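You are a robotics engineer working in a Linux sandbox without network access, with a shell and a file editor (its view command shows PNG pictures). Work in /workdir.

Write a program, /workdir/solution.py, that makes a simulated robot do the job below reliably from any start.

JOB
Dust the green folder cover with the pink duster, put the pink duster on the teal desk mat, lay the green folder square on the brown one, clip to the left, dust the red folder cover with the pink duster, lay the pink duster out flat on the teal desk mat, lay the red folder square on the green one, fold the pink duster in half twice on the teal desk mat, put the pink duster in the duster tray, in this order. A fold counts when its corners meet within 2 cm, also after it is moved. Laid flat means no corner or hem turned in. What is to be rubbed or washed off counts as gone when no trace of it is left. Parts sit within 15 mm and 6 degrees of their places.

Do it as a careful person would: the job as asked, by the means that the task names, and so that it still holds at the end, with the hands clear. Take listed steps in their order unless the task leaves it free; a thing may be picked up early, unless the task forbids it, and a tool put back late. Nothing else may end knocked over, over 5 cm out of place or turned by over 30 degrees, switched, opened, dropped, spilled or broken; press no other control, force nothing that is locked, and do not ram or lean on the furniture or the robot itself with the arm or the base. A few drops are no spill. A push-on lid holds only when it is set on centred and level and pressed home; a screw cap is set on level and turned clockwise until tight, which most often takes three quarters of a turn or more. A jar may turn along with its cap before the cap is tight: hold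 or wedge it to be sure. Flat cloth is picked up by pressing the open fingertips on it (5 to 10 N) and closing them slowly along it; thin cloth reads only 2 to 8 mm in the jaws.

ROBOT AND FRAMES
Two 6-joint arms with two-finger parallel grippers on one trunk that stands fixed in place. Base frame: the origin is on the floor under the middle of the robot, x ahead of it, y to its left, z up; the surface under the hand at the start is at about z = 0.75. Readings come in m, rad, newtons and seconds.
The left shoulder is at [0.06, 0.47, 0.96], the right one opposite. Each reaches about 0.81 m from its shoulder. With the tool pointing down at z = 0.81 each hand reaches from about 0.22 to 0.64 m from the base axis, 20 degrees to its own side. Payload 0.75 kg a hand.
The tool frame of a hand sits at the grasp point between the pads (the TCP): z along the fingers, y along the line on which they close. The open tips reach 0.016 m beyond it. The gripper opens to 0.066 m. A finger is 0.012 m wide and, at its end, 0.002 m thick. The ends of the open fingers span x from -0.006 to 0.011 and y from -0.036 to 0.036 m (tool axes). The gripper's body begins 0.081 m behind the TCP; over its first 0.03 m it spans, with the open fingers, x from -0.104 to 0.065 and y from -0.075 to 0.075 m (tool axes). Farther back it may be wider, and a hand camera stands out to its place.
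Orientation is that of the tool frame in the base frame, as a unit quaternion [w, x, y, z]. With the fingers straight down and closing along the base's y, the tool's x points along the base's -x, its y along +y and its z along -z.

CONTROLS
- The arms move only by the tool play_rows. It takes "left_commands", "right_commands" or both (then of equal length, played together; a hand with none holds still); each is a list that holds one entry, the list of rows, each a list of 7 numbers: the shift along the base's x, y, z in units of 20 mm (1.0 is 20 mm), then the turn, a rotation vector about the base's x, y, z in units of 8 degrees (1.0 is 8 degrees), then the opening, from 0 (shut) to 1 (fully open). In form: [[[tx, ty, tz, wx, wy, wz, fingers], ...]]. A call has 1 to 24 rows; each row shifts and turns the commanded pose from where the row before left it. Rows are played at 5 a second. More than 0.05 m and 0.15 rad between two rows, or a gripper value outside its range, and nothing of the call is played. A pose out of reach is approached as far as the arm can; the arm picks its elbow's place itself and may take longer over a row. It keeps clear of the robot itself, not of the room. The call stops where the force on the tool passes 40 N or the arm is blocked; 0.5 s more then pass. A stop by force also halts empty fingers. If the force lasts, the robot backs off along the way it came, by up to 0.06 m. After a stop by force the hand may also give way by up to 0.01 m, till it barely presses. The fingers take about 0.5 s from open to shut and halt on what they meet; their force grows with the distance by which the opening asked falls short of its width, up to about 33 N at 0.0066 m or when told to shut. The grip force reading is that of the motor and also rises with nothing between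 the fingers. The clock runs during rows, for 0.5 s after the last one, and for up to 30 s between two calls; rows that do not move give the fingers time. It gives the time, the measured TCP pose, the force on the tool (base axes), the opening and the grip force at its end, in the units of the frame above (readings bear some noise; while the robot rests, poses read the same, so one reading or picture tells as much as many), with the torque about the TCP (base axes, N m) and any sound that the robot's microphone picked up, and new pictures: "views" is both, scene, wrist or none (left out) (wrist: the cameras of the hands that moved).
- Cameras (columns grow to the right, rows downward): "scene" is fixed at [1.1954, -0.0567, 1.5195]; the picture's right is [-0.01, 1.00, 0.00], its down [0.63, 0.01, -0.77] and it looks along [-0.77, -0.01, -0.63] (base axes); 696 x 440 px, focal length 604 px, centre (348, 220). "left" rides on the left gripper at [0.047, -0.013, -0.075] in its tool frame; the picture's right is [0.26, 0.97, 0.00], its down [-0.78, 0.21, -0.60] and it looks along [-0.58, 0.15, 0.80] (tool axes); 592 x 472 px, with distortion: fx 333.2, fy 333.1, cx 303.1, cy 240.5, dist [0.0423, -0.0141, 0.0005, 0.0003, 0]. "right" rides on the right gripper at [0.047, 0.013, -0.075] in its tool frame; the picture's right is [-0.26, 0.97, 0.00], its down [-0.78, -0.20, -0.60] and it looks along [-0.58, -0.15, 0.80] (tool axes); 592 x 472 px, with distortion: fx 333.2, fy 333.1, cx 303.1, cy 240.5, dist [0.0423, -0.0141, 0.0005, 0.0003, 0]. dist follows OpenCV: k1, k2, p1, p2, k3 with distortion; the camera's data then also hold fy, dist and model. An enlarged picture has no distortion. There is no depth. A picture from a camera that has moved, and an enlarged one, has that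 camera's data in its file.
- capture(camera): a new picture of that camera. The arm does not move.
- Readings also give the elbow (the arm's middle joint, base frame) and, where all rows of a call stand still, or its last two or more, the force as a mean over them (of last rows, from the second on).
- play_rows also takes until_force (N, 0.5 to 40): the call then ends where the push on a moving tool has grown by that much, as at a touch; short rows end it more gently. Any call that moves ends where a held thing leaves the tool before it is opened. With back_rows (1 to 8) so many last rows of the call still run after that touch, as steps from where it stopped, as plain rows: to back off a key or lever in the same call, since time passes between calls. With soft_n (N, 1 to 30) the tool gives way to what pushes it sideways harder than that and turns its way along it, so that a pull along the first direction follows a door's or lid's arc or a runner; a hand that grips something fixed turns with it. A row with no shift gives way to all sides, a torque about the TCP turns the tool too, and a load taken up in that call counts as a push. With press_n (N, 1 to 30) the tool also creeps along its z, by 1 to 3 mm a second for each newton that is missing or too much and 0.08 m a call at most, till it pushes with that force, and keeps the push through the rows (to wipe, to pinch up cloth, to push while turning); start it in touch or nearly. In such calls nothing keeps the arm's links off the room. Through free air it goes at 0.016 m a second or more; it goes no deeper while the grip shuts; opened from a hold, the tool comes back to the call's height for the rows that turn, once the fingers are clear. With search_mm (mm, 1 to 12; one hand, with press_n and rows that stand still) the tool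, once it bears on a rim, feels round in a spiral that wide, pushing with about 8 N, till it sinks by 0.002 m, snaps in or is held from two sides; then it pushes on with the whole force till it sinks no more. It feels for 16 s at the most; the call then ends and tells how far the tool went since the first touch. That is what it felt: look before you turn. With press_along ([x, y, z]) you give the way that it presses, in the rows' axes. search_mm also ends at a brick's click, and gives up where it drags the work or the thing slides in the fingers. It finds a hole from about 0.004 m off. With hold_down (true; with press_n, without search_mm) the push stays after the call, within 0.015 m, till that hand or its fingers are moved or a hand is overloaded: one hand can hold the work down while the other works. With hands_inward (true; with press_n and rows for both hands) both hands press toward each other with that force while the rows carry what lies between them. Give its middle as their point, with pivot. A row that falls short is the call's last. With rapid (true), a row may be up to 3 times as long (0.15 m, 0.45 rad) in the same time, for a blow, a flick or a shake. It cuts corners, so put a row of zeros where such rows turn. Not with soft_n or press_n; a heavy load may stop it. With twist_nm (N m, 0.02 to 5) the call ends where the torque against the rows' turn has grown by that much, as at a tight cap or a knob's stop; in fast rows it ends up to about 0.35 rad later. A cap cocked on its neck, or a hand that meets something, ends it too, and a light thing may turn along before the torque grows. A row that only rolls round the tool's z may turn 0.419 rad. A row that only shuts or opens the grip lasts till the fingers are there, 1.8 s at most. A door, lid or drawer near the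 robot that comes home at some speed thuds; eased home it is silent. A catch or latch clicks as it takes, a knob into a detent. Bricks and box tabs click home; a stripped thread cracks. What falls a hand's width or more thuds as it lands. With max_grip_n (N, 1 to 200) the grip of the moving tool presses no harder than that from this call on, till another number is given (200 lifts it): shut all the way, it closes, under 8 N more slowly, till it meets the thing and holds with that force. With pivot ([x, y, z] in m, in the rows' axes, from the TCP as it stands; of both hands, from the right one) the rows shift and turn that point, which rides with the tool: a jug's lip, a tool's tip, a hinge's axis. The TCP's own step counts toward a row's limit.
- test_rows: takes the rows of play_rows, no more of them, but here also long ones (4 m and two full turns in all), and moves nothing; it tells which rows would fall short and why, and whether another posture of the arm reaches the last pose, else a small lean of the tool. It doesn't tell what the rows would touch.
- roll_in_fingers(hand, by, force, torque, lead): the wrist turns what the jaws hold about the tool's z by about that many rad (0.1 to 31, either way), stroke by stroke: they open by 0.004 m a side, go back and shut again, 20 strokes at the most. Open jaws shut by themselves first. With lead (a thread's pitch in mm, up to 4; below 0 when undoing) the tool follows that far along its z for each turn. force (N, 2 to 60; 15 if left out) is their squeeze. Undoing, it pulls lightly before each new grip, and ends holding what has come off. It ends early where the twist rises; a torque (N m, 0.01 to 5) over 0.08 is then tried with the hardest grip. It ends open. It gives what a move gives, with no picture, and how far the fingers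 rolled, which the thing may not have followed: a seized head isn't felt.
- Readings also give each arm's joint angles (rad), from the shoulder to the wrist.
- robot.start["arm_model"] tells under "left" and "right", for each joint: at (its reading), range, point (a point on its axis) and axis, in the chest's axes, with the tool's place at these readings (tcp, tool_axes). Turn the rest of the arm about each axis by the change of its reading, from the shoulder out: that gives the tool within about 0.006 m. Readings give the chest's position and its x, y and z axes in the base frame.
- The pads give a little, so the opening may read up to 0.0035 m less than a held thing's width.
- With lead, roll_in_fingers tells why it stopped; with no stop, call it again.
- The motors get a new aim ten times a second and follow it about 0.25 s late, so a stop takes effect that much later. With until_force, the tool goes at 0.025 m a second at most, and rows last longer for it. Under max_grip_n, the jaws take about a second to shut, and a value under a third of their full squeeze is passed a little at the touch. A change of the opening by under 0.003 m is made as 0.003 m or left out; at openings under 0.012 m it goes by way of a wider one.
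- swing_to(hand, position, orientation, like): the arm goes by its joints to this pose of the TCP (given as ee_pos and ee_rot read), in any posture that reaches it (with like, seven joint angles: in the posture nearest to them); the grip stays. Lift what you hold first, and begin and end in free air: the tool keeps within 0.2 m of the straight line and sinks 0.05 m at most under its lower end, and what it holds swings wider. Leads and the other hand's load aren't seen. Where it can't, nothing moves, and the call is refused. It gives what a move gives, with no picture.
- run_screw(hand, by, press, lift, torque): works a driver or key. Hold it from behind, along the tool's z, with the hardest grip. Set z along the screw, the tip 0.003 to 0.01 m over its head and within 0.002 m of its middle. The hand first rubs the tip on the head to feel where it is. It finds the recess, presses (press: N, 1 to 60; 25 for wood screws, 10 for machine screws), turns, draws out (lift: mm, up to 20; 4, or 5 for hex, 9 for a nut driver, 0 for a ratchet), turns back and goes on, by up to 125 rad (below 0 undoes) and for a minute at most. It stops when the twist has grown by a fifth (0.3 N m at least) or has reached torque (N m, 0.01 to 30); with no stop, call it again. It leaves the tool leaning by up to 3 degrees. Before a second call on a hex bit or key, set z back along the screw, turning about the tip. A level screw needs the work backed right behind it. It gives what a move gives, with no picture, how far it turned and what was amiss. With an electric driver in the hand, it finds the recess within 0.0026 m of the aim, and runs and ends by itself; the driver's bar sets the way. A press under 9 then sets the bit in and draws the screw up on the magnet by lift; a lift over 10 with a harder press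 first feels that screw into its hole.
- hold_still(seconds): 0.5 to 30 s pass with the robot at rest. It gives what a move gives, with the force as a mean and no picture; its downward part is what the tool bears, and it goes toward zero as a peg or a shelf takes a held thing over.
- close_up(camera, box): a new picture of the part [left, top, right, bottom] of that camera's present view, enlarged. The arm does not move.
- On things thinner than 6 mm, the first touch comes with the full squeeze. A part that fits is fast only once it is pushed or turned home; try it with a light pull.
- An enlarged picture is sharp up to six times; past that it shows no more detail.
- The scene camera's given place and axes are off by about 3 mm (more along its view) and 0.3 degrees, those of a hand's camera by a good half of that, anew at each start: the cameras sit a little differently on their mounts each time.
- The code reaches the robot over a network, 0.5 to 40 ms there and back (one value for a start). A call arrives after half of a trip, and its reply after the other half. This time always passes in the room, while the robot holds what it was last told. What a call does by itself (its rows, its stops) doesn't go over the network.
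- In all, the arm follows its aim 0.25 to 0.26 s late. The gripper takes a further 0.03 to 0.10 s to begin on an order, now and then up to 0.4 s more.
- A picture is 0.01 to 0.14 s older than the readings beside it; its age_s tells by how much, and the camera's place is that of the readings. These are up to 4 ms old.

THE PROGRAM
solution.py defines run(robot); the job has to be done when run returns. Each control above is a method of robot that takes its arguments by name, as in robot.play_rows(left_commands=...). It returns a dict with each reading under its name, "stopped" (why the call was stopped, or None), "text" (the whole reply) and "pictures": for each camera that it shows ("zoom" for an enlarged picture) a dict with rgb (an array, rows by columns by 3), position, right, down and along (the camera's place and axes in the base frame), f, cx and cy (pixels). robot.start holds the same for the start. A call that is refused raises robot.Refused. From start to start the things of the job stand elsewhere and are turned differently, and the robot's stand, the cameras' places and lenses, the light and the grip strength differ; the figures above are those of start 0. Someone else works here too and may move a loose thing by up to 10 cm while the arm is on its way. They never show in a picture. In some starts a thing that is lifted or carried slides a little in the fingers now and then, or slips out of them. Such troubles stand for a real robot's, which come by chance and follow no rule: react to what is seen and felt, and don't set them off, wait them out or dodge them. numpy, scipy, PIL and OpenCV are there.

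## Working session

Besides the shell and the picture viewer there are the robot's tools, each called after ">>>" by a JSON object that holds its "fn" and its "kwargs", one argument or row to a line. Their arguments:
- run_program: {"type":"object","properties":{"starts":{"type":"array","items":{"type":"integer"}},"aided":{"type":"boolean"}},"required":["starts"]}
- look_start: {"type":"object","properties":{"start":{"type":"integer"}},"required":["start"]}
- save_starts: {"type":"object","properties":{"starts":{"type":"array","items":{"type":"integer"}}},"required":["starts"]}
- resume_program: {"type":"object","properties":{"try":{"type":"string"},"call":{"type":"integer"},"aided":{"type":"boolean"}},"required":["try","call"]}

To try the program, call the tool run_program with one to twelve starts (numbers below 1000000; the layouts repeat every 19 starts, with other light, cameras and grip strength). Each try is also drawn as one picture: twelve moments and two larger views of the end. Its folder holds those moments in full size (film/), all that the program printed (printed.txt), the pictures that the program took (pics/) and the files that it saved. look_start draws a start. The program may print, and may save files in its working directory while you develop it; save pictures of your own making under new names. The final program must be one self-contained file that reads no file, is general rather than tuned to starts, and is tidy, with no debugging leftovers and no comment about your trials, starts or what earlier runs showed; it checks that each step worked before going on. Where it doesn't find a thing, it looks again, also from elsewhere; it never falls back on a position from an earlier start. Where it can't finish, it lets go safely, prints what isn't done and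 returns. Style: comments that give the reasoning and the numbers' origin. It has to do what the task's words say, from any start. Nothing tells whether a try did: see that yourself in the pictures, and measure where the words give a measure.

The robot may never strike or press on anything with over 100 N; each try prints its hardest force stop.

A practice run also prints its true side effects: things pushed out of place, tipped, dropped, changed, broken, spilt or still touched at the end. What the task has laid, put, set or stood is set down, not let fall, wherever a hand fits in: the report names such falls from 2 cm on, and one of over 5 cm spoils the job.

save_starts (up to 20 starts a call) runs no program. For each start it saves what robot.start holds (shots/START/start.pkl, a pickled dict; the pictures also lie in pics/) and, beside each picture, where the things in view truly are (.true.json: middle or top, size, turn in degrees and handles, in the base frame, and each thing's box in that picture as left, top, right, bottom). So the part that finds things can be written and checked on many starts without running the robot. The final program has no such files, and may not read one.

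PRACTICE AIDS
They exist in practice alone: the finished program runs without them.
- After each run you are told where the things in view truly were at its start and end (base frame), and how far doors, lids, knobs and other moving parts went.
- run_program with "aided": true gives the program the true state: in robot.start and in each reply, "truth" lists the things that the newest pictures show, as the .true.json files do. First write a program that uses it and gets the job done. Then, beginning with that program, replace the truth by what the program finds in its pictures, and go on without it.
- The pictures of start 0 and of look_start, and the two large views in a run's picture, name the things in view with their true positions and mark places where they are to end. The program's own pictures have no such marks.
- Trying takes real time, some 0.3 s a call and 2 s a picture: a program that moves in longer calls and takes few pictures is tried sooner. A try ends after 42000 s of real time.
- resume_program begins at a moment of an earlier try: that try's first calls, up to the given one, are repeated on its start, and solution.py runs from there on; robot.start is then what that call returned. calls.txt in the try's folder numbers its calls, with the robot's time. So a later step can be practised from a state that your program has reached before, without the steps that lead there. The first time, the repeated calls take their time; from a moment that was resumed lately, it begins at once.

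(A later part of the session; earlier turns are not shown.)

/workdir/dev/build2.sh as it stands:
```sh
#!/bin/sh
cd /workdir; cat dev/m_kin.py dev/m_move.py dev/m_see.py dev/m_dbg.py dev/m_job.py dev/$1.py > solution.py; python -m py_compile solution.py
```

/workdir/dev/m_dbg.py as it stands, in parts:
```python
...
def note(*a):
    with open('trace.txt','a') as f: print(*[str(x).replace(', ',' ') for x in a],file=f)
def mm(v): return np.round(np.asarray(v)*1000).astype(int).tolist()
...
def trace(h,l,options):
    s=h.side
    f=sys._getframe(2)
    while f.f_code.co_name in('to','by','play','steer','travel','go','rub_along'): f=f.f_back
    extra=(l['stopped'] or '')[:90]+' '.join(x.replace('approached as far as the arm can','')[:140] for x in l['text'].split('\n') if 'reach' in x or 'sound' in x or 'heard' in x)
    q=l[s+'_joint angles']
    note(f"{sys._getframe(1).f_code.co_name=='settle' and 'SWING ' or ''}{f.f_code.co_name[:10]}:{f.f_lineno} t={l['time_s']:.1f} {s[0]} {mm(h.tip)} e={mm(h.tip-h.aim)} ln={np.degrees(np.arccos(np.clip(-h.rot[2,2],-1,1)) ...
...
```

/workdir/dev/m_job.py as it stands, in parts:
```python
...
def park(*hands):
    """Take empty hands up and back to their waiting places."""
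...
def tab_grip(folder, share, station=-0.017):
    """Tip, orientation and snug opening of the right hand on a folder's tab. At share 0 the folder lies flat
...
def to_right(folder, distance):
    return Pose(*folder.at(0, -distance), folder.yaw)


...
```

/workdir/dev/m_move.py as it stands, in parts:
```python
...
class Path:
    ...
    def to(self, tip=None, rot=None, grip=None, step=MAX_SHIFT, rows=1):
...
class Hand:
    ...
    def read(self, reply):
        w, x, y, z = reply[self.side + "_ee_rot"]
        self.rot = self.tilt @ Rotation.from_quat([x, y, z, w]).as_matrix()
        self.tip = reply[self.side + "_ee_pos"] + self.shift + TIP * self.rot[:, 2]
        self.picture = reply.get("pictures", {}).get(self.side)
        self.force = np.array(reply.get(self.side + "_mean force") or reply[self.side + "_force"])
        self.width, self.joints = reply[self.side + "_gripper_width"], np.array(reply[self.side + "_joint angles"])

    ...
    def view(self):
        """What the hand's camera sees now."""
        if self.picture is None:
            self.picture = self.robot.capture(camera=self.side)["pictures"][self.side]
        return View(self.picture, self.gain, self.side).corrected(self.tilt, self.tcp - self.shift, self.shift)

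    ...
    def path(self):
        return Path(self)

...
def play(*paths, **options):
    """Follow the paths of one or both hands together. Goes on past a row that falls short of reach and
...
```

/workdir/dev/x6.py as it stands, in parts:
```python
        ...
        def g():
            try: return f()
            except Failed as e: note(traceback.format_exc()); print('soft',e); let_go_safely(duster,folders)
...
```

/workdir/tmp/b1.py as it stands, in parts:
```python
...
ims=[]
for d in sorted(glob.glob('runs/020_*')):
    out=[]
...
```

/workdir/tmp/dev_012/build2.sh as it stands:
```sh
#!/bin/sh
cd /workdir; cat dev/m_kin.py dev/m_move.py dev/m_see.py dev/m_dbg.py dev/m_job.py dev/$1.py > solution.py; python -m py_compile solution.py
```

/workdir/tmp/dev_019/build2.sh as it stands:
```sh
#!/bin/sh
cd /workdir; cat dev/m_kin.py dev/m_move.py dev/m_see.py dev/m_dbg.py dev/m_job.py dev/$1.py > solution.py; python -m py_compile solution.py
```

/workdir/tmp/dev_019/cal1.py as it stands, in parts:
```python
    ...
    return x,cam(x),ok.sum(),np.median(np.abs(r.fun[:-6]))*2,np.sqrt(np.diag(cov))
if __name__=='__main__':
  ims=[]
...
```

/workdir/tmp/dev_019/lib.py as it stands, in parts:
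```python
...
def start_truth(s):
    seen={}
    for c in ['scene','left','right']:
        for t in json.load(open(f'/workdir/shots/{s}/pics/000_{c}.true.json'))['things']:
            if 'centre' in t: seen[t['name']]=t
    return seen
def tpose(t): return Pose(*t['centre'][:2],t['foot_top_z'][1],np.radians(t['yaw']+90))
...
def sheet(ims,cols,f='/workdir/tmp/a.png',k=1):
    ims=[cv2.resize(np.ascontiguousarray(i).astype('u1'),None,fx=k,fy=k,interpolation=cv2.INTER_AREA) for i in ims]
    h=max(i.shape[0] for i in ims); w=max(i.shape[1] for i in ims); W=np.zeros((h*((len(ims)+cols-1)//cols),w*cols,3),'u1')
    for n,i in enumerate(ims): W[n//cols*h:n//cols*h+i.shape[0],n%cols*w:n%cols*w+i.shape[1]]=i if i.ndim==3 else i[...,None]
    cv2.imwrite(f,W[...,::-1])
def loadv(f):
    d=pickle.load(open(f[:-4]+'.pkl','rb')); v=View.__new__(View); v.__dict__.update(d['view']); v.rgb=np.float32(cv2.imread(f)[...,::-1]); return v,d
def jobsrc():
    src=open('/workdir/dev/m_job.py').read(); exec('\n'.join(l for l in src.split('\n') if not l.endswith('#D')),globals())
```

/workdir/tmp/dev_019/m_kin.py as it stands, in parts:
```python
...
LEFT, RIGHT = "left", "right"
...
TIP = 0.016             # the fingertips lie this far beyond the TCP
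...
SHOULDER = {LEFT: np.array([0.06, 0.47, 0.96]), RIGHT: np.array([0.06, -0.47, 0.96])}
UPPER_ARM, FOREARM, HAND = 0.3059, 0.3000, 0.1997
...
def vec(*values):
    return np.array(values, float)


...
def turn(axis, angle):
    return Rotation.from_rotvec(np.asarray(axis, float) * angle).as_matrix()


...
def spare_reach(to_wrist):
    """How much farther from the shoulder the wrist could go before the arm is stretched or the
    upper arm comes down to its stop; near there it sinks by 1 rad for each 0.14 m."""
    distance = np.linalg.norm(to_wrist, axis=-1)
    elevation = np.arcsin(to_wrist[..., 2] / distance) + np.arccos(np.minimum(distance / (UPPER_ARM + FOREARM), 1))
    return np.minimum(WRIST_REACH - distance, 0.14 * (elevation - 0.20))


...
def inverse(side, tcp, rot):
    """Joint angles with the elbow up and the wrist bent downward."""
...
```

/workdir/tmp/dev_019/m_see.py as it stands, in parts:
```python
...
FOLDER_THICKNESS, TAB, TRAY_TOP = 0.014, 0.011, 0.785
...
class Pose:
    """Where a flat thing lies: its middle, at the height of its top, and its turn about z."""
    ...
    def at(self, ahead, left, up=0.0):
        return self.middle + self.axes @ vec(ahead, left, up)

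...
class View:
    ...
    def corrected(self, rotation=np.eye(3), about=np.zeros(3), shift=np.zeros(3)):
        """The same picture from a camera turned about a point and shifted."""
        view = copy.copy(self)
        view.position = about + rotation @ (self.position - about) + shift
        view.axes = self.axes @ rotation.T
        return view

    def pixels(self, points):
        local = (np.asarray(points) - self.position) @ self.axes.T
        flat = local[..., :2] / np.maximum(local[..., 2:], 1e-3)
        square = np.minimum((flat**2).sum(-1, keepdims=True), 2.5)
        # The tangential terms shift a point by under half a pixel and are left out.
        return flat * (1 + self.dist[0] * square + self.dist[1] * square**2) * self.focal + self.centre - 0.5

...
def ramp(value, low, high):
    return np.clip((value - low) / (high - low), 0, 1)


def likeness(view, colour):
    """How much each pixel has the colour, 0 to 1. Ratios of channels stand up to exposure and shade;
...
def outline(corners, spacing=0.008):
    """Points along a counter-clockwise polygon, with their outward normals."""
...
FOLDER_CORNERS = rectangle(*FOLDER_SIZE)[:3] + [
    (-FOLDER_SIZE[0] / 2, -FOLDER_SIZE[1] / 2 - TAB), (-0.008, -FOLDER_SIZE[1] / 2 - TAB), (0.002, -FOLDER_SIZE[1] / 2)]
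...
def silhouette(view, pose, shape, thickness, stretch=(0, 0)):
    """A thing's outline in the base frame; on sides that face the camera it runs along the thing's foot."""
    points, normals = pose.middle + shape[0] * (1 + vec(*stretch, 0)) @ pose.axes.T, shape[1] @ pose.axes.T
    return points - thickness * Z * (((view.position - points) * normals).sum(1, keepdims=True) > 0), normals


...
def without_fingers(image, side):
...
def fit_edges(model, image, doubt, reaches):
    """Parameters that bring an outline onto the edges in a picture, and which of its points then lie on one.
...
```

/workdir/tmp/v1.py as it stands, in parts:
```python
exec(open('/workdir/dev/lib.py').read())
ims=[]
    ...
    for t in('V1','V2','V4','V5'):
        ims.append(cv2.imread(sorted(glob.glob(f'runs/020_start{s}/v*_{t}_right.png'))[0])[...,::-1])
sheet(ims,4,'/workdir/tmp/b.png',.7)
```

View /workdir/tmp/b.png

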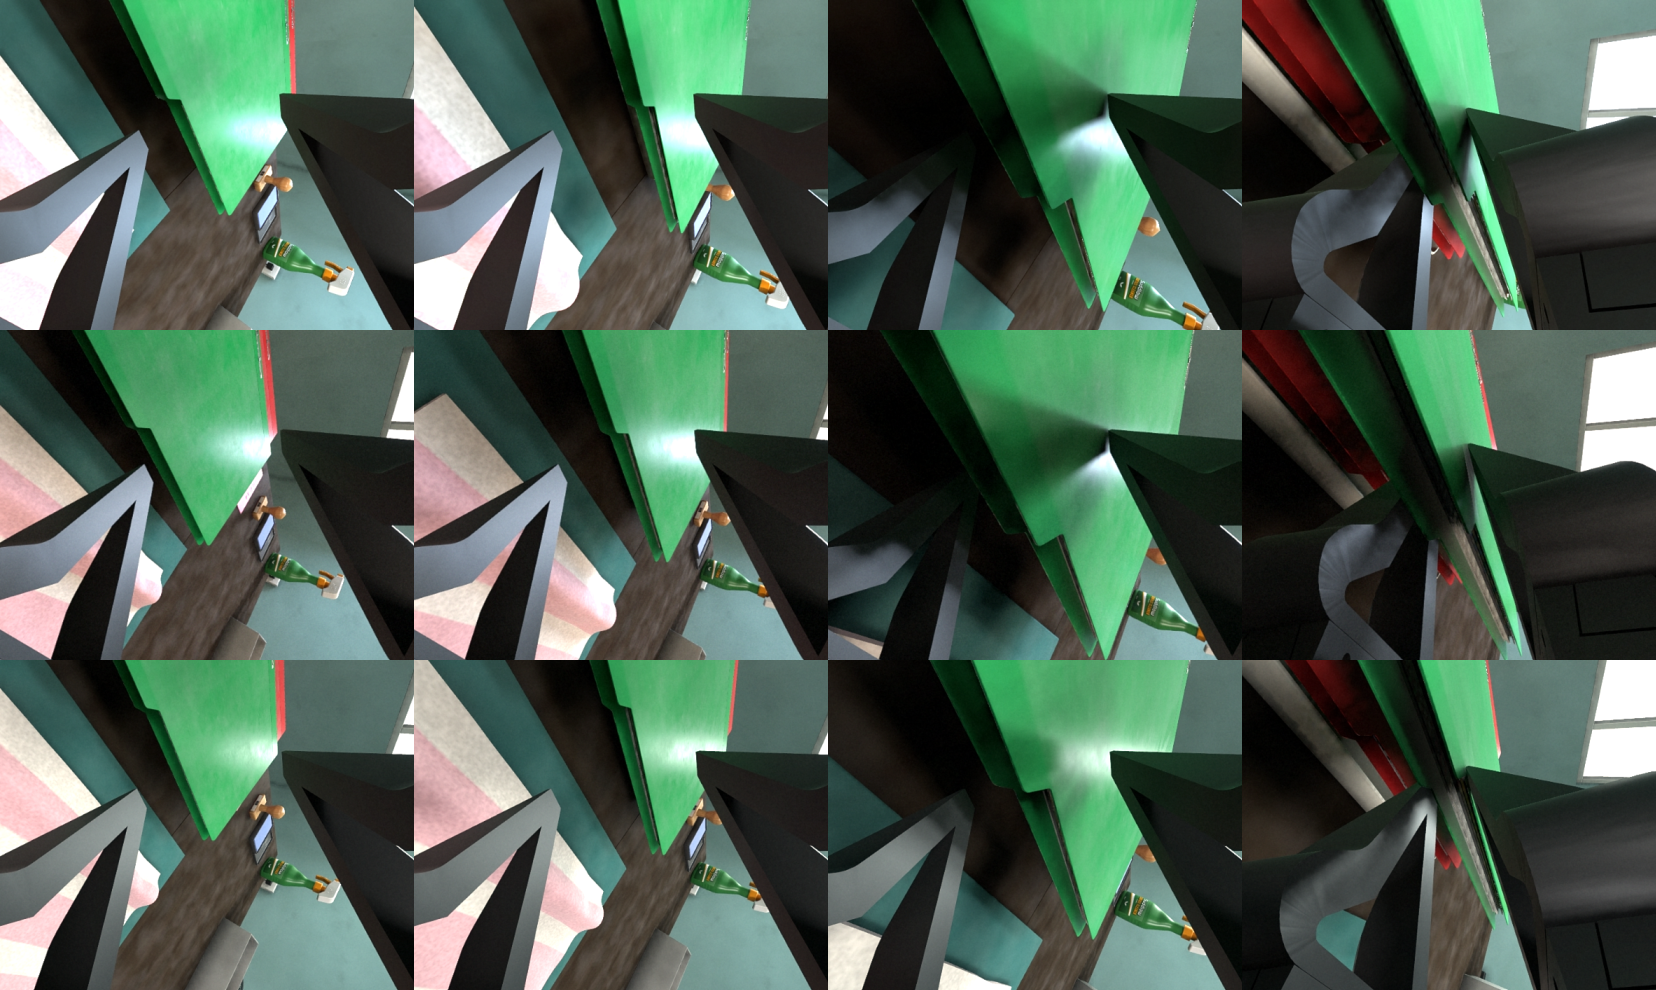

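```bash
cd /workdir && cat > tmp/c1.py <<'EOF'
exec(open('/workdir/dev/lib.py').read()); jobsrc()
def fit(view,colour,folder,about,mode,doubt=(.010,.06),mat=None):
    raw=likeness(view,colour); image=without_fingers(raw,'right')
    if mode=='lit':
        b=cv2.GaussianBlur(view.rgb,(0,0),.8).max(-1); ref=np.median(b[np.nan_to_num(image)>.9])
        image=image*ramp(b/ref,.45,.7); th=0.
    else: th=FOLDER_THICKNESS
    def model(c): return view.corrected(turn(c[3:],1),about,c[:3]),*silhouette(view,folder,FOLDER_OUTLINE2,th)
    c,found=fit_edges(model,image,np.repeat(doubt,3),(70,45,30,16,8,5,4))
    return c,found,model(c),image
FOLDER_OUTLINE2=outline(FOLDER_CORNERS,.003)
if __name__=='__main__':
  ims=[]
  for d in sorted(glob.glob('runs/020_*')):
    for k in range(2):
        out=[]
        for t in('V1','V2','V3'):
            fs=sorted(glob.glob(d+f'/v*_{t}_right.png'))
            if len(fs)<=k: continue
            v,D=loadv(fs[k]); T=D['truth']; f=Pose(*T['folder']['middle'],T['folder']['yaw']); tip,rot,w=D['hands']['right']
            c,found,(u,P,N),image=fit(v,T['colour'],f,tip-TIP*rot[:,2],sys.argv[1])
            out.append(f"{found.sum():3d} "+' '.join('%3.0f'%x for x in c[:3]*1000)+' r'+' '.join('%4.1f'%x for x in np.degrees(c[3:])))
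            if t==sys.argv[2] and k==int(sys.argv[3]):
                im=np.clip(v.rgb,0,255).astype('u1').copy()
                for (a,b),ok in zip(u.pixels(P),found):
                    if abs(a)<1e4 and abs(b)<1e4: cv2.circle(im,(int(a),int(b)),2,(255,255,0) if ok else (0,0,255),-1)
                ims.append(im[:400,150:470])
        if out: print(d[-4:],T['colour'][0],' | '.join(out))
  sheet(ims,6,k=.85)
EOF
python tmp/c1.py lit V1 0
```

```text
2028 g 169  25 -10  -5 r 2.1 -0.3  1.0 | 143  28  -8   2 r 1.2 -0.1  0.8 | 120  28  -6  -1 r 0.7 -0.8 -0.5
2028 r 149  24 -13  -1 r 1.4  0.2  1.8 | 134  27  -9   2 r 0.8 -0.5  0.3 | 125  26 -11   2 r 0.3 -0.3 -0.2
2030 g 155  26 -22   2 r 0.0 -1.3 -1.0 | 134  25 -17  -2 r-1.2 -2.3 -2.2 | 124   7 -18   1 r-2.0 -3.0 -3.8
2030 r 145  25 -17  -0 r 0.1 -1.9 -1.7 | 122  21 -17   1 r-1.5 -2.6 -2.6 | 123   9 -18   3 r-1.8 -3.1 -4.0
3007 g 168  21   3   3 r 5.8  1.0  4.6 | 147  24   6  12 r 5.6  0.4  4.2 | 147  21   6  14 r 5.1  0.5  3.8
3007 r 159  22   1  10 r 5.6  1.8  4.8 | 163   6   3  20 r 4.9 -1.0  2.5 | 147  21   5  16 r 5.2  0.2  3.5
3011 g 148   6  -8  -8 r 0.2  1.3  0.3 | 134   1  -6  -8 r-0.3  0.7  0.4 | 130   3  -5  -9 r-0.2  0.3 -0.0
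4011 g 156   5  -6  -2 r 0.7 -1.1  0.4 | 145   3  -1  -2 r 0.7 -2.0 -0.1 | 140  -1  -1  -3 r 0.4 -2.2 -0.7
4011 r 153   4  -6  -2 r 0.7 -1.4  0.3 | 146   1  -5   3 r 0.0 -1.5  0.7 |  85   4   9 -13 r 4.8 -8.8 -10.2
4016 g 174  14   3  -9 r 3.3  0.2  2.0 | 137  13   4  -3 r 2.7  0.1  2.1 | 131  10   2  -0 r 1.9  0.2  2.3
4016 r 158  14  -2  -0 r 2.7  1.2  2.6 |  40  -1 -37  70 r-6.5  0.7  8.7 |  15  -1   1 -37 r 8.5 -13.9  1.9
4019 g 169  10  -5 -10 r 1.8  2.4  1.6 | 151   5  -3  -6 r 0.8  2.3  2.2 | 130   6  -3  -6 r 0.5  2.0  1.8
4019 r 163   9  -6  -6 r 1.5  2.9  2.0 | 146   4  -4  -4 r 0.7  2.3  2.0 | 141   3  -4  -4 r 0.4  2.0  1.7
4020 g 168   9   2   1 r-3.6  3.3 -1.6 | 144   4   5  -5 r-4.2  1.9 -1.5 | 133   5  11  -8 r-3.5  0.7 -2.7
4022 g 158  12  -2  -6 r 1.3  4.8  2.1 | 155   9  -2  -1 r-0.0  5.0  2.5 | 138   7   0  -2 r 0.1  4.2  1.7
4023 g 159  29 -10  -3 r 2.1 -0.1  0.4 | 146  30 -10   3 r 0.9 -0.1  0.5 | 124  30  -7   2 r 0.5 -0.8 -0.4
4023 r 147  30 -11   2 r 1.7  0.5  0.7 | 131  29  -9   2 r 0.7 -0.5 -0.0 | 127  28 -10   4 r 0.3 -0.5 -0.2
4026 g 167  10 -12  -1 r 0.6  2.9  1.3 | 151   5  -8  -6 r 0.2  1.7  1.0 | 144   4  -4  -7 r 0.3  0.9  0.2
4026 r 100  16  -4 -14 r 1.7  0.1  3.8 | 140   4 -10  -3 r-0.0  1.7  1.1 | 114   2  -6  -5 r-0.2  0.8 -0.0
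4027 g 179  13  -3  -6 r 2.3  0.3  1.8 | 140  12  -0  -2 r 2.1 -0.2  1.6 | 136  10  -1  -1 r 1.7 -0.2  1.6
```

View /workdir/tmp/a.png

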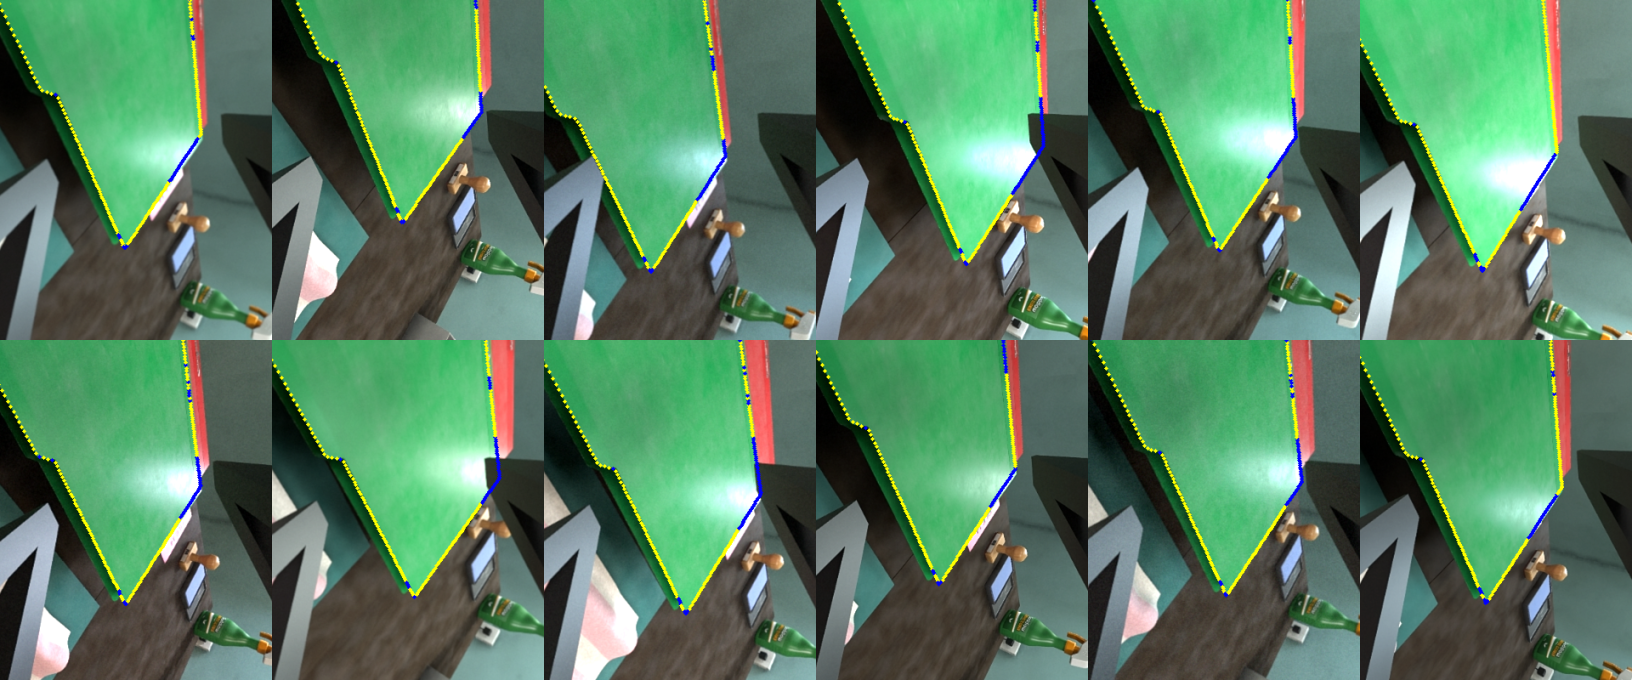

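```bash
cd /workdir && for s in 4020 4022 4027 4026; do echo == $s; sed -n '/### lay the red/,$p' runs/020_start$s/trace.txt | grep -E 'find|push_spine|moved|slid|## tab|raised' | cut -c1-150 | head -19; done
```

```text
== 4020
## find from_scene red [512 294 799] -0.8 0.97
push_spine:1393 t=87.3 l [458 445 998] e=[-6 0 -1] ln=2 F=[-8 0 -3] w=66.0 g=0  
push_spine:1393 t=87.3 r [397 126 801] e=[-3 -6 -1] ln=55 F=[-6 -7 5] w=66.0 g=0  
# moved? red [0 0 0] 0.92
push_spine:1397 t=88.5 r [402 158 790] e=[-2 -6 -2] ln=55 F=[-8 -10 5] w=66.0 g=0  
push_spine:1398 t=89.8 r [404 180 785] e=[2 -8 -4] ln=55 F=[-9 -14 5] w=66.0 g=0  
## slid red f[495 208 796]-7/2 tray[501 262 767]-9/0
push_spine:1402 t=106.9 r [393 108 788] e=[-8 -1 -9] ln=55 F=[6 10 -6] w=65.8 g=0  
## find from_scene red [502 217 799] -7.8 0.96
push_spine:1393 t=116.7 l [467 373 998] e=[-6 1 -1] ln=2 F=[-8 2 -3] w=66.0 g=0  
push_spine:1393 t=116.7 r [383 145 818] e=[2 -2 16] ln=57 F=[-4 -7 12] w=65.0 g=0  
# moved? red [0 15 0] 0.58
    folder = self.slide_out(colour folder)
  File "solution.py" line 1419 in slide_out
    self.push_spine(colour folder distance + short)
  File "solution.py" line 1395 in push_spine
    raise Failed(f"the {colour} folder was moved")
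<run_path>.Failed: the red folder was moved
== 4022
## find from_scene red [495 303 799] -1.5 0.96
push_spine:1393 t=171.8 l [446 455 998] e=[-2 1 -1] ln=2 F=[-8 1 -2] w=66.0 g=0  
push_spine:1393 t=171.8 r [378 134 803] e=[-3 -8 1] ln=55 F=[-6 -8 5] w=66.0 g=0  
# moved? red [0 0 0] 0.9
push_spine:1397 t=173.1 r [383 167 789] e=[-2 -8 0] ln=56 F=[-7 -9 5] w=66.0 g=0  
push_spine:1398 t=174.6 r [384 191 784] e=[1 -9 -3] ln=55 F=[-8 -14 6] w=66.0 g=0  
## slid red f[502 205 795]-4/2 tray[499 260 767]-8/0
push_spine:1402 t=190.4 r [375 118 785] e=[-6 -3 -10] ln=55 F=[6 10 -6] w=66.0 g=0  
## find from_scene red [496 222 799] -4.8 0.96
push_spine:1393 t=200.8 l [456 378 997] e=[-3 2 -2] ln=2 F=[-9 1 -3] w=66.0 g=0  
push_spine:1393 t=200.8 r [382 143 796] e=[2 -6 -6] ln=55 F=[-5 -6 9] w=65.5 g=0  
# moved? red [-5 -43 0] 0.2
    folder = self.slide_out(colour folder)
  File "solution.py" line 1419 in slide_out
    self.push_spine(colour folder distance + short)
  File "solution.py" line 1395 in push_spine
    raise Failed(f"the {colour} folder was moved")
<run_path>.Failed: the red folder was moved
== 4027
## find from_scene red [456 306 799] 1.8 0.95
push_spine:1393 t=86.5 l [399 454 999] e=[-2 -1 0] ln=2 F=[-6 1 -2] w=66.1 g=0  
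push_spine:1393 t=86.5 r [349 130 801] e=[-2 -9 -1] ln=55 F=[-3 -6 6] w=66.1 g=0 q4=1.8 
# moved? red [0 0 0] 0.95
push_spine:1397 t=87.8 r [352 164 789] e=[-1 -9 -3] ln=55 F=[-4 -10 5] w=66.1 g=0  
push_spine:1398 t=89.1 r [351 188 786] e=[0 -9 -4] ln=55 F=[-5 -10 6] w=66.1 g=0  
## slid red f[467 218 794]0/1 tray[461 273 767]-3/0
push_spine:1402 t=105.1 r [347 113 786] e=[-7 -4 -12] ln=55 F=[5 10 -6] w=66.1 g=0 q4=1.9 
## find from_scene red [465 226 799] -0.4 0.94
push_spine:1393 t=114.5 l [413 377 1002] e=[-3 0 3] ln=2 F=[-6 1 -4] w=66.1 g=0  
push_spine:1393 t=114.5 r [355 135 807] e=[1 -9 5] ln=56 F=[-4 -8 8] w=65.7 g=0 q4=1.9 
# moved? red [-9 13 0] 0.5
    folder = self.slide_out(colour folder)
  File "solution.py" line 1419 in slide_out
    self.push_spine(colour folder distance + short)
  File "solution.py" line 1395 in push_spine
    raise Failed(f"the {colour} folder was moved")
<run_path>.Failed: the red folder was moved
== 4026
## find from_scene red [497 288 799] -1.3 0.93
push_spine:1393 t=200.0 l [449 439 1001] e=[-2 0 2] ln=2 F=[-9 0 -3] w=65.9 g=0  
push_spine:1393 t=200.0 r [383 121 793] e=[-1 -6 -9] ln=54 F=[-4 -6 5] w=65.9 g=0  
# moved? red [0 0 0] 0.8
push_spine:1397 t=201.2 r [383 153 788] e=[-2 -5 -10] ln=55 F=[-4 -8 4] w=65.9 g=0  
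push_spine:1398 t=202.8 r [385 177 786] e=[-2 -5 -11] ln=56 F=[-6 -9 6] w=65.9 g=0  
## slid red f[492 197 794]-5/1 tray[492 254 767]-7/0
push_spine:1402 t=219.3 r [379 100 787] e=[-6 -2 -19] ln=55 F=[5 10 -6] w=65.9 g=0 q4=1.8 
## find from_scene red [497 196 799] -5.6 0.96
## find from_scene green [480 -434 792] 0.8 0.53
## find from_hand green [480 -433 792] 0.6 0.91
## tab red f[492 198 792]-6/0 tray[492 254 767]-7/0
## raised red f[489 211 823]-7/16 tray[492 253 767]-7/0
# moved? green [0 -1 0] 0.27
# moved? green [1 -1 0] 0.38
## find from_scene red [476 -497 806] -0.3 0.45
## find from_hand red [477 -493 806] -0.4 0.89
## find from_scene red [477 -449 806] 1.4 0.52
## find from_hand red [476 -447 806] 1.1 0.88
```

```bash
cd /workdir && cat > tmp/reach2.py <<'EOF'
exec(open('/workdir/dev/lib.py').read()); jobsrc()
FOLDER_BITE=.045
for s in (11,13,17,12,18,2,1,7,16,0,14):
    T=start_truth(s); g=tpose(T['green folder']); r=Pose(*g.at(0,.028)[:2],.799,g.yaw)
    out=[]
    for sk in (8,14,20):
        SKEW=np.radians(sk); o=[]
        for d in(.046,.07):
            tip,rot,_=tab_grip(to_right(r,d),0,-.012); t1,r1,_=tab_grip(to_right(r,d),1,-.012)
            q=inverse('right',tip-TIP*rot[:,2],rot); q1=inverse('right',t1-TIP*r1[:,2],r1)
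            o.append('%3d (%.2f %.2f)'%(spare_reach(tip-(TIP+HAND)*rot[:,2]-SHOULDER[RIGHT])*1000,q[4],q1[4]))
        out.append(' '.join(o))
    print('%2d'%s,' | '.join(out))
EOF
python tmp/reach2.py; for s in 4020 4022 4026 4027; do grep -A1 -E 'pick:1627' runs/020_start$s/trace.txt | cut -c1-120; done
```

```text
11 -41 (0.73 0.60) -14 (0.61 0.59) | -30 (0.55 0.45)  -6 (0.45 0.46) | -20 (0.38 0.31)  -2 (0.30 0.34)
13 -41 (0.72 0.58) -10 (0.59 0.58) | -22 (0.51 0.44)  -3 (0.43 0.46) | -15 (0.35 0.30)   0 (0.28 0.34)
17 -41 (0.71 0.57)  -9 (0.57 0.57) | -21 (0.49 0.42)  -2 (0.41 0.44) | -15 (0.34 0.29)   1 (0.27 0.32)
12 -26 (0.66 0.59)  -5 (0.59 0.61) | -14 (0.48 0.46)   1 (0.43 0.48) |  -8 (0.33 0.33)   4 (0.29 0.37)
18 -25 (0.64 0.58)  -4 (0.57 0.59) | -13 (0.47 0.44)   1 (0.42 0.46) |  -8 (0.31 0.31)   5 (0.27 0.35)
 2 -21 (0.59 0.53)  -2 (0.52 0.54) | -12 (0.43 0.39)   3 (0.37 0.42) |  -8 (0.28 0.27)   5 (0.23 0.31)
 1 -15 (0.60 0.57)   0 (0.55 0.59) |  -7 (0.44 0.44)   6 (0.40 0.47) |  -3 (0.29 0.32)   9 (0.26 0.36)
 7  -2 (0.51 0.53)  10 (0.49 0.56) |   3 (0.36 0.41)  14 (0.35 0.45) |   5 (0.22 0.30)  16 (0.22 0.36)
16   1 (0.45 0.47)  13 (0.43 0.50) |   5 (0.30 0.35)  16 (0.29 0.40) |   6 (0.16 0.25)  18 (0.16 0.32)
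 0  10 (0.40 0.46)  20 (0.39 0.50) |  13 (0.26 0.35)  23 (0.26 0.41) |  14 (0.12 0.27)  24 (0.14 0.34)
14  47 (0.44 0.63)  53 (0.48 0.68) |  49 (0.36 0.57)  55 (0.41 0.62) |  49 (0.32 0.53)  55 (0.37 0.58)
pick:1627 t=37.4 r [509 113 795] e=[-3 -5 -4] ln=58 F=[-8 -8 5] w=59.1 g=0  
## tab green[511 193 806]2/0 red f[504 285 792]-1/0 tray[504 269 767]-1/0
pick:1627 t=56.3 r [484 115 796] e=[-2 -5 -3] ln=55 F=[-9 -8 4] w=60.1 g=0  
## tab green[501 188 806]0/0 red f[500 283 792]-1/0
pick:1627 t=53.4 r [483 109 795] e=[-3 -5 -1] ln=55 F=[-8 -10 5] w=59.9 g=0  
## tab green[492 199 806]-1/0 red f[492 290 792]-1/0
--
pick:1627 t=240.9 r [482 108 783] e=[1 -6 -6] ln=56 F=[-8 -9 8] w=59.9 g=0  
## tab red f[492 198 792]-6/0 tray[492 254 767]-7/0
pick:1627 t=36.6 r [467 135 794] e=[-2 -6 -4] ln=56 F=[-10 -12 5] w=60.0 g=0  
## tab green[472 218 806]6/0 red f[458 298 792]2/0
```

```bash
cd /workdir && cat > tmp/c2.py <<'EOF'
import re
__name__='x'; exec(open('/workdir/tmp/c1.py').read())
for d in sorted(glob.glob('runs/020_*')):
    tr=open(d+'/trace.txt').read(); parts=tr.split('## raised')[1:]
    for k,f1 in enumerate(sorted(glob.glob(d+'/v*_V1_right.png'))):
        v,D=loadv(f1); T=D['truth']; f=Pose(*T['folder']['middle'],T['folder']['yaw']); tip,rot,w=D['hands']['right']; col=T['colour']
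        c,*_=fit(v,col,f,tip-TIP*rot[:,2],'lit')
        v,D2=loadv(sorted(glob.glob(d+'/v*_V2_right.png'))[k]); tip,rot,w=D2['hands']['right']; tcp=tip-TIP*rot[:,2]
        c2,fo,*_=fit(v.corrected(turn(c[3:],1),tcp,c[:3]),col,f,tcp+c[:3],'lit',(.004,.015)); c=c+c2
        t0=T[col+' folder']; bias=(f.middle-t0['centre'])*[1,1,0]
        o=[]
        for tag in('V4','V5'):
            v,D5=loadv(sorted(glob.glob(d+f'/v*_{tag}_right.png'))[k]); tip,rot,w=D5['hands']['right']; t=D5['truth'][col+' folder']
            tip=tip+c[:3]+TIP*(turn(c[3:],1)@rot-rot)[:,2]-bias
            A=turn(Z,np.radians(t['yaw']+90))@turn(X,-np.radians(t['tilt'])); o.append(((tip-(t['centre']+A@vec(0,-.1275,0)))@A*1000).round())
        m=re.search(r'carry_over.*w=(\S+) g=(\d+)',parts[k]); m2=re.search(r'## carried.*'+col[:3]+r'[^/]*/(\d+)',parts[k])
        print(d[-4:],col[0],fo.sum(),(c2[:3]*1000).round(),*o,m and m.groups(),m2 and m2[1], (bias[:2]*1000).round())
EOF
python tmp/c2.py
```

```text
2028 g 144 [3. 2. 7.] [ 15.  29. -10.] [13. 30. -5.] ('15.3', '23') 0 [ 7. -0.]
2028 r 134 [3. 2. 4.] [17. 29. -8.] [13. 28. -5.] ('15.0', '24') 28 [6. 0.]
2030 g 135 [-1.  1. -1.] [ 17.  19. -10.] [16. 16. -3.] ('0.0', '25') None [-5. -5.]
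2030 r 120 [-1.  0.  1.] [ 14.  22. -11.] [12. 21. -2.] ('14.5', '32') 30 [-5. -4.]
3007 g 147 [ 3.  2. 10.] [ 9. 45.  3.] [ 4. 37. -4.] ('13.9', '31') 0 [-4.  8.]
3007 r 158 [2. 2. 7.] [ 9. 45.  6.] [ 6. 32. -1.] ('14.2', '31') 19 [-4.  9.]
3011 g 133 [-5.  1. -0.] [ -9.  30. -15.] [-7. 29.  0.] ('0.0', '16') None [-3.  4.]
4011 g 147 [-2.  4.  1.] [ -7.  38. -12.] [-4. 37.  1.] ('14.3', '24') 0 [ 5. -5.]
4011 r 150 [-6.  1.  5.] [-10.  33.  -6.] [-8. 32.  5.] ('14.3', '25') 25 [ 4. -5.]
4016 g 135 [-1.  3.  4.] [  2.  43. -15.] [ 3. 42. -4.] ('14.9', '20') 0 [ 6. 10.]
4016 r 40 [-1.  1.  9.] [ 1. 37. -3.] [ 0. 33.  4.] ('15.2', '20') 24 [ 5. 10.]
4019 g 148 [-4.  3.  3.] [ -4.  37. -17.] [-4. 39. -2.] ('14.6', '23') 0 [-4.  4.]
4019 r 147 [-4.  2.  2.] [ -4.  33. -12.] [-2. 34. -0.] ('14.3', '28') 23 [-5.  4.]
4020 g 142 [-5.  3. -5.] [ -8.  44. -16.] [-7. 42. -1.] ('14.9', '17') 0 [7. 8.]
4022 g 152 [-2.  1.  4.] [ -3.  37. -12.] [-4. 38. -0.] ('14.0', '28') 0 [-5. 16.]
4023 g 144 [1. 0. 5.] [19. 29. -9.] [18. 29. -5.] ('0.0', '16') None [2. 5.]
4023 r 134 [-0.  1.  2.] [20. 30. -4.] [15. 27. -5.] ('0.0', '16') None [2. 5.]
4026 g 150 [-5.  2. -3.] [ -9.  31. -15.] [-7. 31. -2.] ('14.1', '27') 0 [ 6. -3.]
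4026 r 142 [-13.  -3.   8.] [ -4.  31. -14.] [-5. 33. -3.] ('14.1', '32') 26 [ 5. -2.]
4027 g 139 [-1.  3.  3.] [ -1.  38. -14.] [ 1. 39. -4.] ('14.1', '32') 0 [-2.  7.]
```

```bash
cd /workdir && for d in runs/020_* runs/019_start4023 runs/019_start4020; do echo -n "${d:5:3} ${d: -4}: "; grep -E ' r \[' $d/trace.txt | grep -E '^(pick|carry_over|put|pinch|second)' | sed -E 's/^([a-z_]{3})[^ ]* .*w=([0-9.]+) g=([0-9]+).*/\1 \2 \3/' | awk '$3>9{printf "%s:%s/%s ",$1,$2,$3}' | cut -c1-210; echo; done | grep -v '^$'
```

```text
020 2028: pic:14.3/21 pic:15.0/22 car:15.3/23 put:15.3/24 put:14.3/21 pic:14.3/22 pic:14.6/23 car:15.0/24 car:15.0/24 put:15.0/24 put:14.3/22 
020 2030: pic:14.7/25 pic:13.4/23 car:0.0/25 pic:15.1/19 pic:13.4/32 car:14.5/32 put:14.5/32 put:13.7/32 
020 3007: pic:13.7/29 pic:13.7/29 car:13.9/31 put:13.9/31 put:13.9/30 pic:13.7/30 pic:13.7/30 car:14.2/31 put:14.2/31 put:14.2/31 
020 3011: pic:14.9/21 pic:14.0/19 car:0.0/16 
020 4011: pic:14.3/24 pic:13.6/23 car:14.3/24 put:14.3/24 put:13.6/22 pic:14.3/25 pic:13.6/23 car:14.3/25 put:14.3/24 put:13.6/23 
020 4016: pic:13.9/20 pic:14.9/20 car:14.9/20 put:14.9/20 put:14.9/20 pic:14.3/18 pic:14.9/20 car:15.2/20 put:14.9/20 put:14.9/19 
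020 4019: pic:14.3/22 pic:14.0/20 car:14.6/23 put:14.6/23 put:14.0/20 pic:14.3/29 pic:13.7/26 car:14.3/28 put:14.3/28 put:13.7/27 
020 4020: pic:15.4/19 pic:13.9/14 car:14.9/17 put:14.3/16 put:16.1/19 
020 4022: pic:14.6/30 pic:13.8/27 car:14.0/28 put:14.0/28 put:13.8/27 
020 4023: pic:14.2/16 pic:15.2/18 car:0.0/16 pic:14.4/17 pic:14.9/18 car:0.0/16 
020 4026: pic:14.4/29 pic:13.7/27 car:14.1/27 put:14.1/28 put:14.1/28 pic:14.8/34 pic:13.7/31 car:14.1/32 put:14.1/32 put:14.1/32 
020 4027: pic:14.1/33 pic:13.7/31 car:14.1/32 put:14.1/32 put:14.1/32 
019 4023: pic:14.3/13 pic:15.4/16 car:0.0/14 pic:0.0/16 pic:14.4/20 pic:14.9/20 car:0.0/16 pin:0.0/15 pin:0.0/15 pin:0.0/15 pin:0.0/15 put:0.0/15 put:0.0/16 put:0.0/15 put:0.0/16 put:0.0/15 pin:7.6/18 pin:7.4/18 pin:7.1/
019 4020: pic:15.8/21 pic:13.8/17 car:14.9/19 put:14.1/17 put:15.8/21 pic:35.2/10 pic:17.3/17 pic:13.7/18 car:13.9/19 put:14.4/20 put:16.6/23 
```

```bash
cd /workdir && cat > dev/x7.py <<'EOF'


def choose(steps,duster,folders):
    def probe():
        h=duster.right; robot=h.robot
        for z in(.799,.813):
            tip,rot,_=tab_grip(Pose(.5,.15,z,0),0)
            play(h.path().to(tip+vec(-.03,-.05,.08),rot))
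            for dy in np.arange(.02,.12,.008):
                t=tip+dy*Y; rows=[]; n=6
                d=(t-TIP*rot[:,2])-(h.aim-TIP*h.aim_rot[:,2])
                r=robot.test_rows(right_commands=[[[*(d/n/.02).tolist(),0,0,0,1]]*n])
                note(z,mm(t),round(spare_reach(t-(TIP+HAND)*rot[:,2]-SHOULDER[RIGHT])*1000,1),inverse(RIGHT,t-TIP*rot[:,2],rot).round(2)[[1,2,4]],r['text'][:200].replace('\n',' '))
    return dict(a=lambda:park(*duster.hands),b=probe)
EOF
sh dev/build2.sh x7
```

```text
(no output)
```

>>> {"fn": "run_program", "kwargs": {
  "starts": [4020],
  "aided": true
}}

```text
start 4020: the program ran to its end; ended at 8 s after 29 calls; force stops 0; side effects: none; picture: runs/021_start4020/film.png
truly, at the start (base frame, m): pink duster middle [0.48, -0.085, 0.759], its own corners [[0.346, 0.06, 0.758], [0.345, -0.232, 0.757], [0.614, -0.23, 0.757], [0.614, 0.048, 0.757]], 98% lying open; green folder cover middle [0.499, 0.243, 0.812], turned to -0.0 degrees (shut 0.0, open 182.0); teal desk mat top [0.48, -0.085, 0.754], turned -90.0 degrees; green folder middle [0.504, 0.257, 0.806], turned -90.0 degrees; red folder cover middle [0.499, 0.272, 0.798], turned to -0.0 degrees (shut 0.0, open 182.0); red folder middle [0.504, 0.285, 0.792], turned -91.0 degrees; teal desk mat middle [0.48, -0.085, 0.752], turned -90.0 degrees; duster tray middle [0.504, 0.269, 0.767], turned -91.0 degrees
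truly, at the end (base frame, m): pink duster middle [0.48, -0.085, 0.759], its own corners [[0.346, 0.06, 0.758], [0.345, -0.232, 0.757], [0.614, -0.23, 0.757], [0.614, 0.048, 0.757]], 98% lying open; green folder cover middle [0.499, 0.243, 0.812], turned to -0.0 degrees (shut 0.0, open 182.0); teal desk mat top [0.48, -0.085, 0.754], turned -90.0 degrees; green folder middle [0.504, 0.257, 0.806], turned -90.0 degrees; red folder cover middle [0.499, 0.272, 0.798], turned to -0.0 degrees (shut 0.0, open 182.0); red folder middle [0.504, 0.285, 0.792], turned -91.0 degrees; teal desk mat middle [0.48, -0.085, 0.752], turned -90.0 degrees; duster tray middle [0.504, 0.269, 0.767], turned -91.0 degrees; brown folder middle [0.48, -0.425, 0.771], turned -89.0 degrees; grey folder middle [0.48, -0.425, 0.757], turned -90.0 degrees; index card middle [0.71, 0.32, 0.751], turned -87.0 degrees; brown folder cover middle [0.475, -0.439, 0.777], turned to -0.0 degrees (shut 0.0, open 182.0)
truly, parts that move: green folder cover turns from 0 (shut) to 182 (open) degrees: -0 at the start, -0 to -0 on the way, -0 at the end; red folder cover turns from 0 (shut) to 182 (open) degrees: -0 at the start, -0 to -0 on the way, -0 at the end; brown folder cover turns from 0 (shut) to 182 (open) degrees: -0 at the start, -0 to -0 on the way, -0 at the end
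Done.
```

```bash
cd /workdir && cut -c1-220 runs/021_start4020/trace.txt | tail -28
```

```text
probe:1620 t=7.3 r [451 9 861] e=[-7 -2 0] ln=55 F=[-7 -4 3] w=66.0 g=0  
0.799 [488 81 781] 17.8 [1.05 1.06 0.54] every row is in reach
0.799 [488 89 781] 14.8 [1.07 1.01 0.54] every row is in reach
0.799 [488 97 781] 11.6 [1.1  0.96 0.54] every row is in reach
0.799 [488 105 781] 8.2 [1.12 0.91 0.54] every row is in reach
0.799 [488 113 781] 4.4 [1.15 0.86 0.55] every row is in reach
0.799 [488 121 781] 0.3 [1.18 0.8  0.56] every row is in reach
0.799 [488 129 781] -4.4 [1.21 0.73 0.57] every row is in reach
0.799 [488 137 781] -9.8 [1.25 0.65 0.58] every row is in reach
0.799 [488 145 781] -16.4 [1.29 0.55 0.6 ] right hand would fall short: row 6 (row 6: joint 2 at its end (1 is at the shoulder); short by 0.005 m and 0.0 rad; no clear posture reaches the last pose from here; it does wit
0.799 [488 153 781] -25.9 [1.36 0.41 0.64] right hand would fall short: row 6 (row 6: joint 2 at its end (1 is at the shoulder); short by 0.011 m and 0.0 rad; no clear posture reaches the last pose from here)
0.799 [488 161 781] -41.0 [1.47 0.2  0.72] right hand would fall short: row 6 (row 6: joint 2 at its end (1 is at the shoulder); short by 0.019 m and 0.0 rad; no clear posture reaches the last pose from here)
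0.799 [488 169 781] -40.9 [1.46 0.2  0.71] right hand would fall short: row 6 (row 6: joint 2 at its end (1 is at the shoulder); short by 0.025 m and 0.0 rad; no clear posture reaches the last pose from here)
0.799 [488 177 781] -40.7 [1.46 0.2  0.71] right hand would fall short: row 6 (row 6: joint 2 at its end (1 is at the shoulder); short by 0.032 m and 0.0 rad; no clear posture reaches the last pose from here)
probe:1620 t=8.2 r [452 9 861] e=[-7 -2 -14] ln=54 F=[-2 0 -4] w=66.0 g=0  
0.813 [488 81 795] 22.0 [1.02 1.07 0.55] every row is in reach
0.813 [488 89 795] 19.0 [1.04 1.02 0.55] every row is in reach
0.813 [488 97 795] 15.8 [1.07 0.97 0.55] every row is in reach
0.813 [488 105 795] 12.4 [1.09 0.92 0.55] every row is in reach
0.813 [488 113 795] 8.7 [1.12 0.87 0.56] every row is in reach
0.813 [488 121 795] 4.6 [1.14 0.81 0.56] every row is in reach
0.813 [488 129 795] 0.0 [1.18 0.74 0.57] every row is in reach
0.813 [488 137 795] -5.3 [1.21 0.66 0.59] every row is in reach
0.813 [488 145 795] -11.7 [1.26 0.57 0.61] every row is in reach
0.813 [488 153 795] -20.4 [1.32 0.45 0.65] right hand would fall short: row 6 (row 6: joint 2 at its end (1 is at the shoulder); short by 0.007 m and 0.0 rad; no clear posture reaches the last pose from here; it does wit
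0.813 [488 161 795] -37.8 [1.44 0.2  0.74] right hand would fall short: row 6 (row 6: joint 2 at its end (1 is at the shoulder); short by 0.014 m and 0.0 rad; no clear posture reaches the last pose from here)
0.813 [488 169 795] -37.7 [1.44 0.2  0.73] right hand would fall short: row 6 (row 6: joint 2 at its end (1 is at the shoulder); short by 0.021 m and 0.0 rad; no clear posture reaches the last pose from here)
0.813 [488 177 795] -37.6 [1.44 0.2  0.73] right hand would fall short: row 6 (row 6: joint 2 at its end (1 is at the shoulder); short by 0.028 m and 0.0 rad; no clear posture reaches the last pose from here)
```

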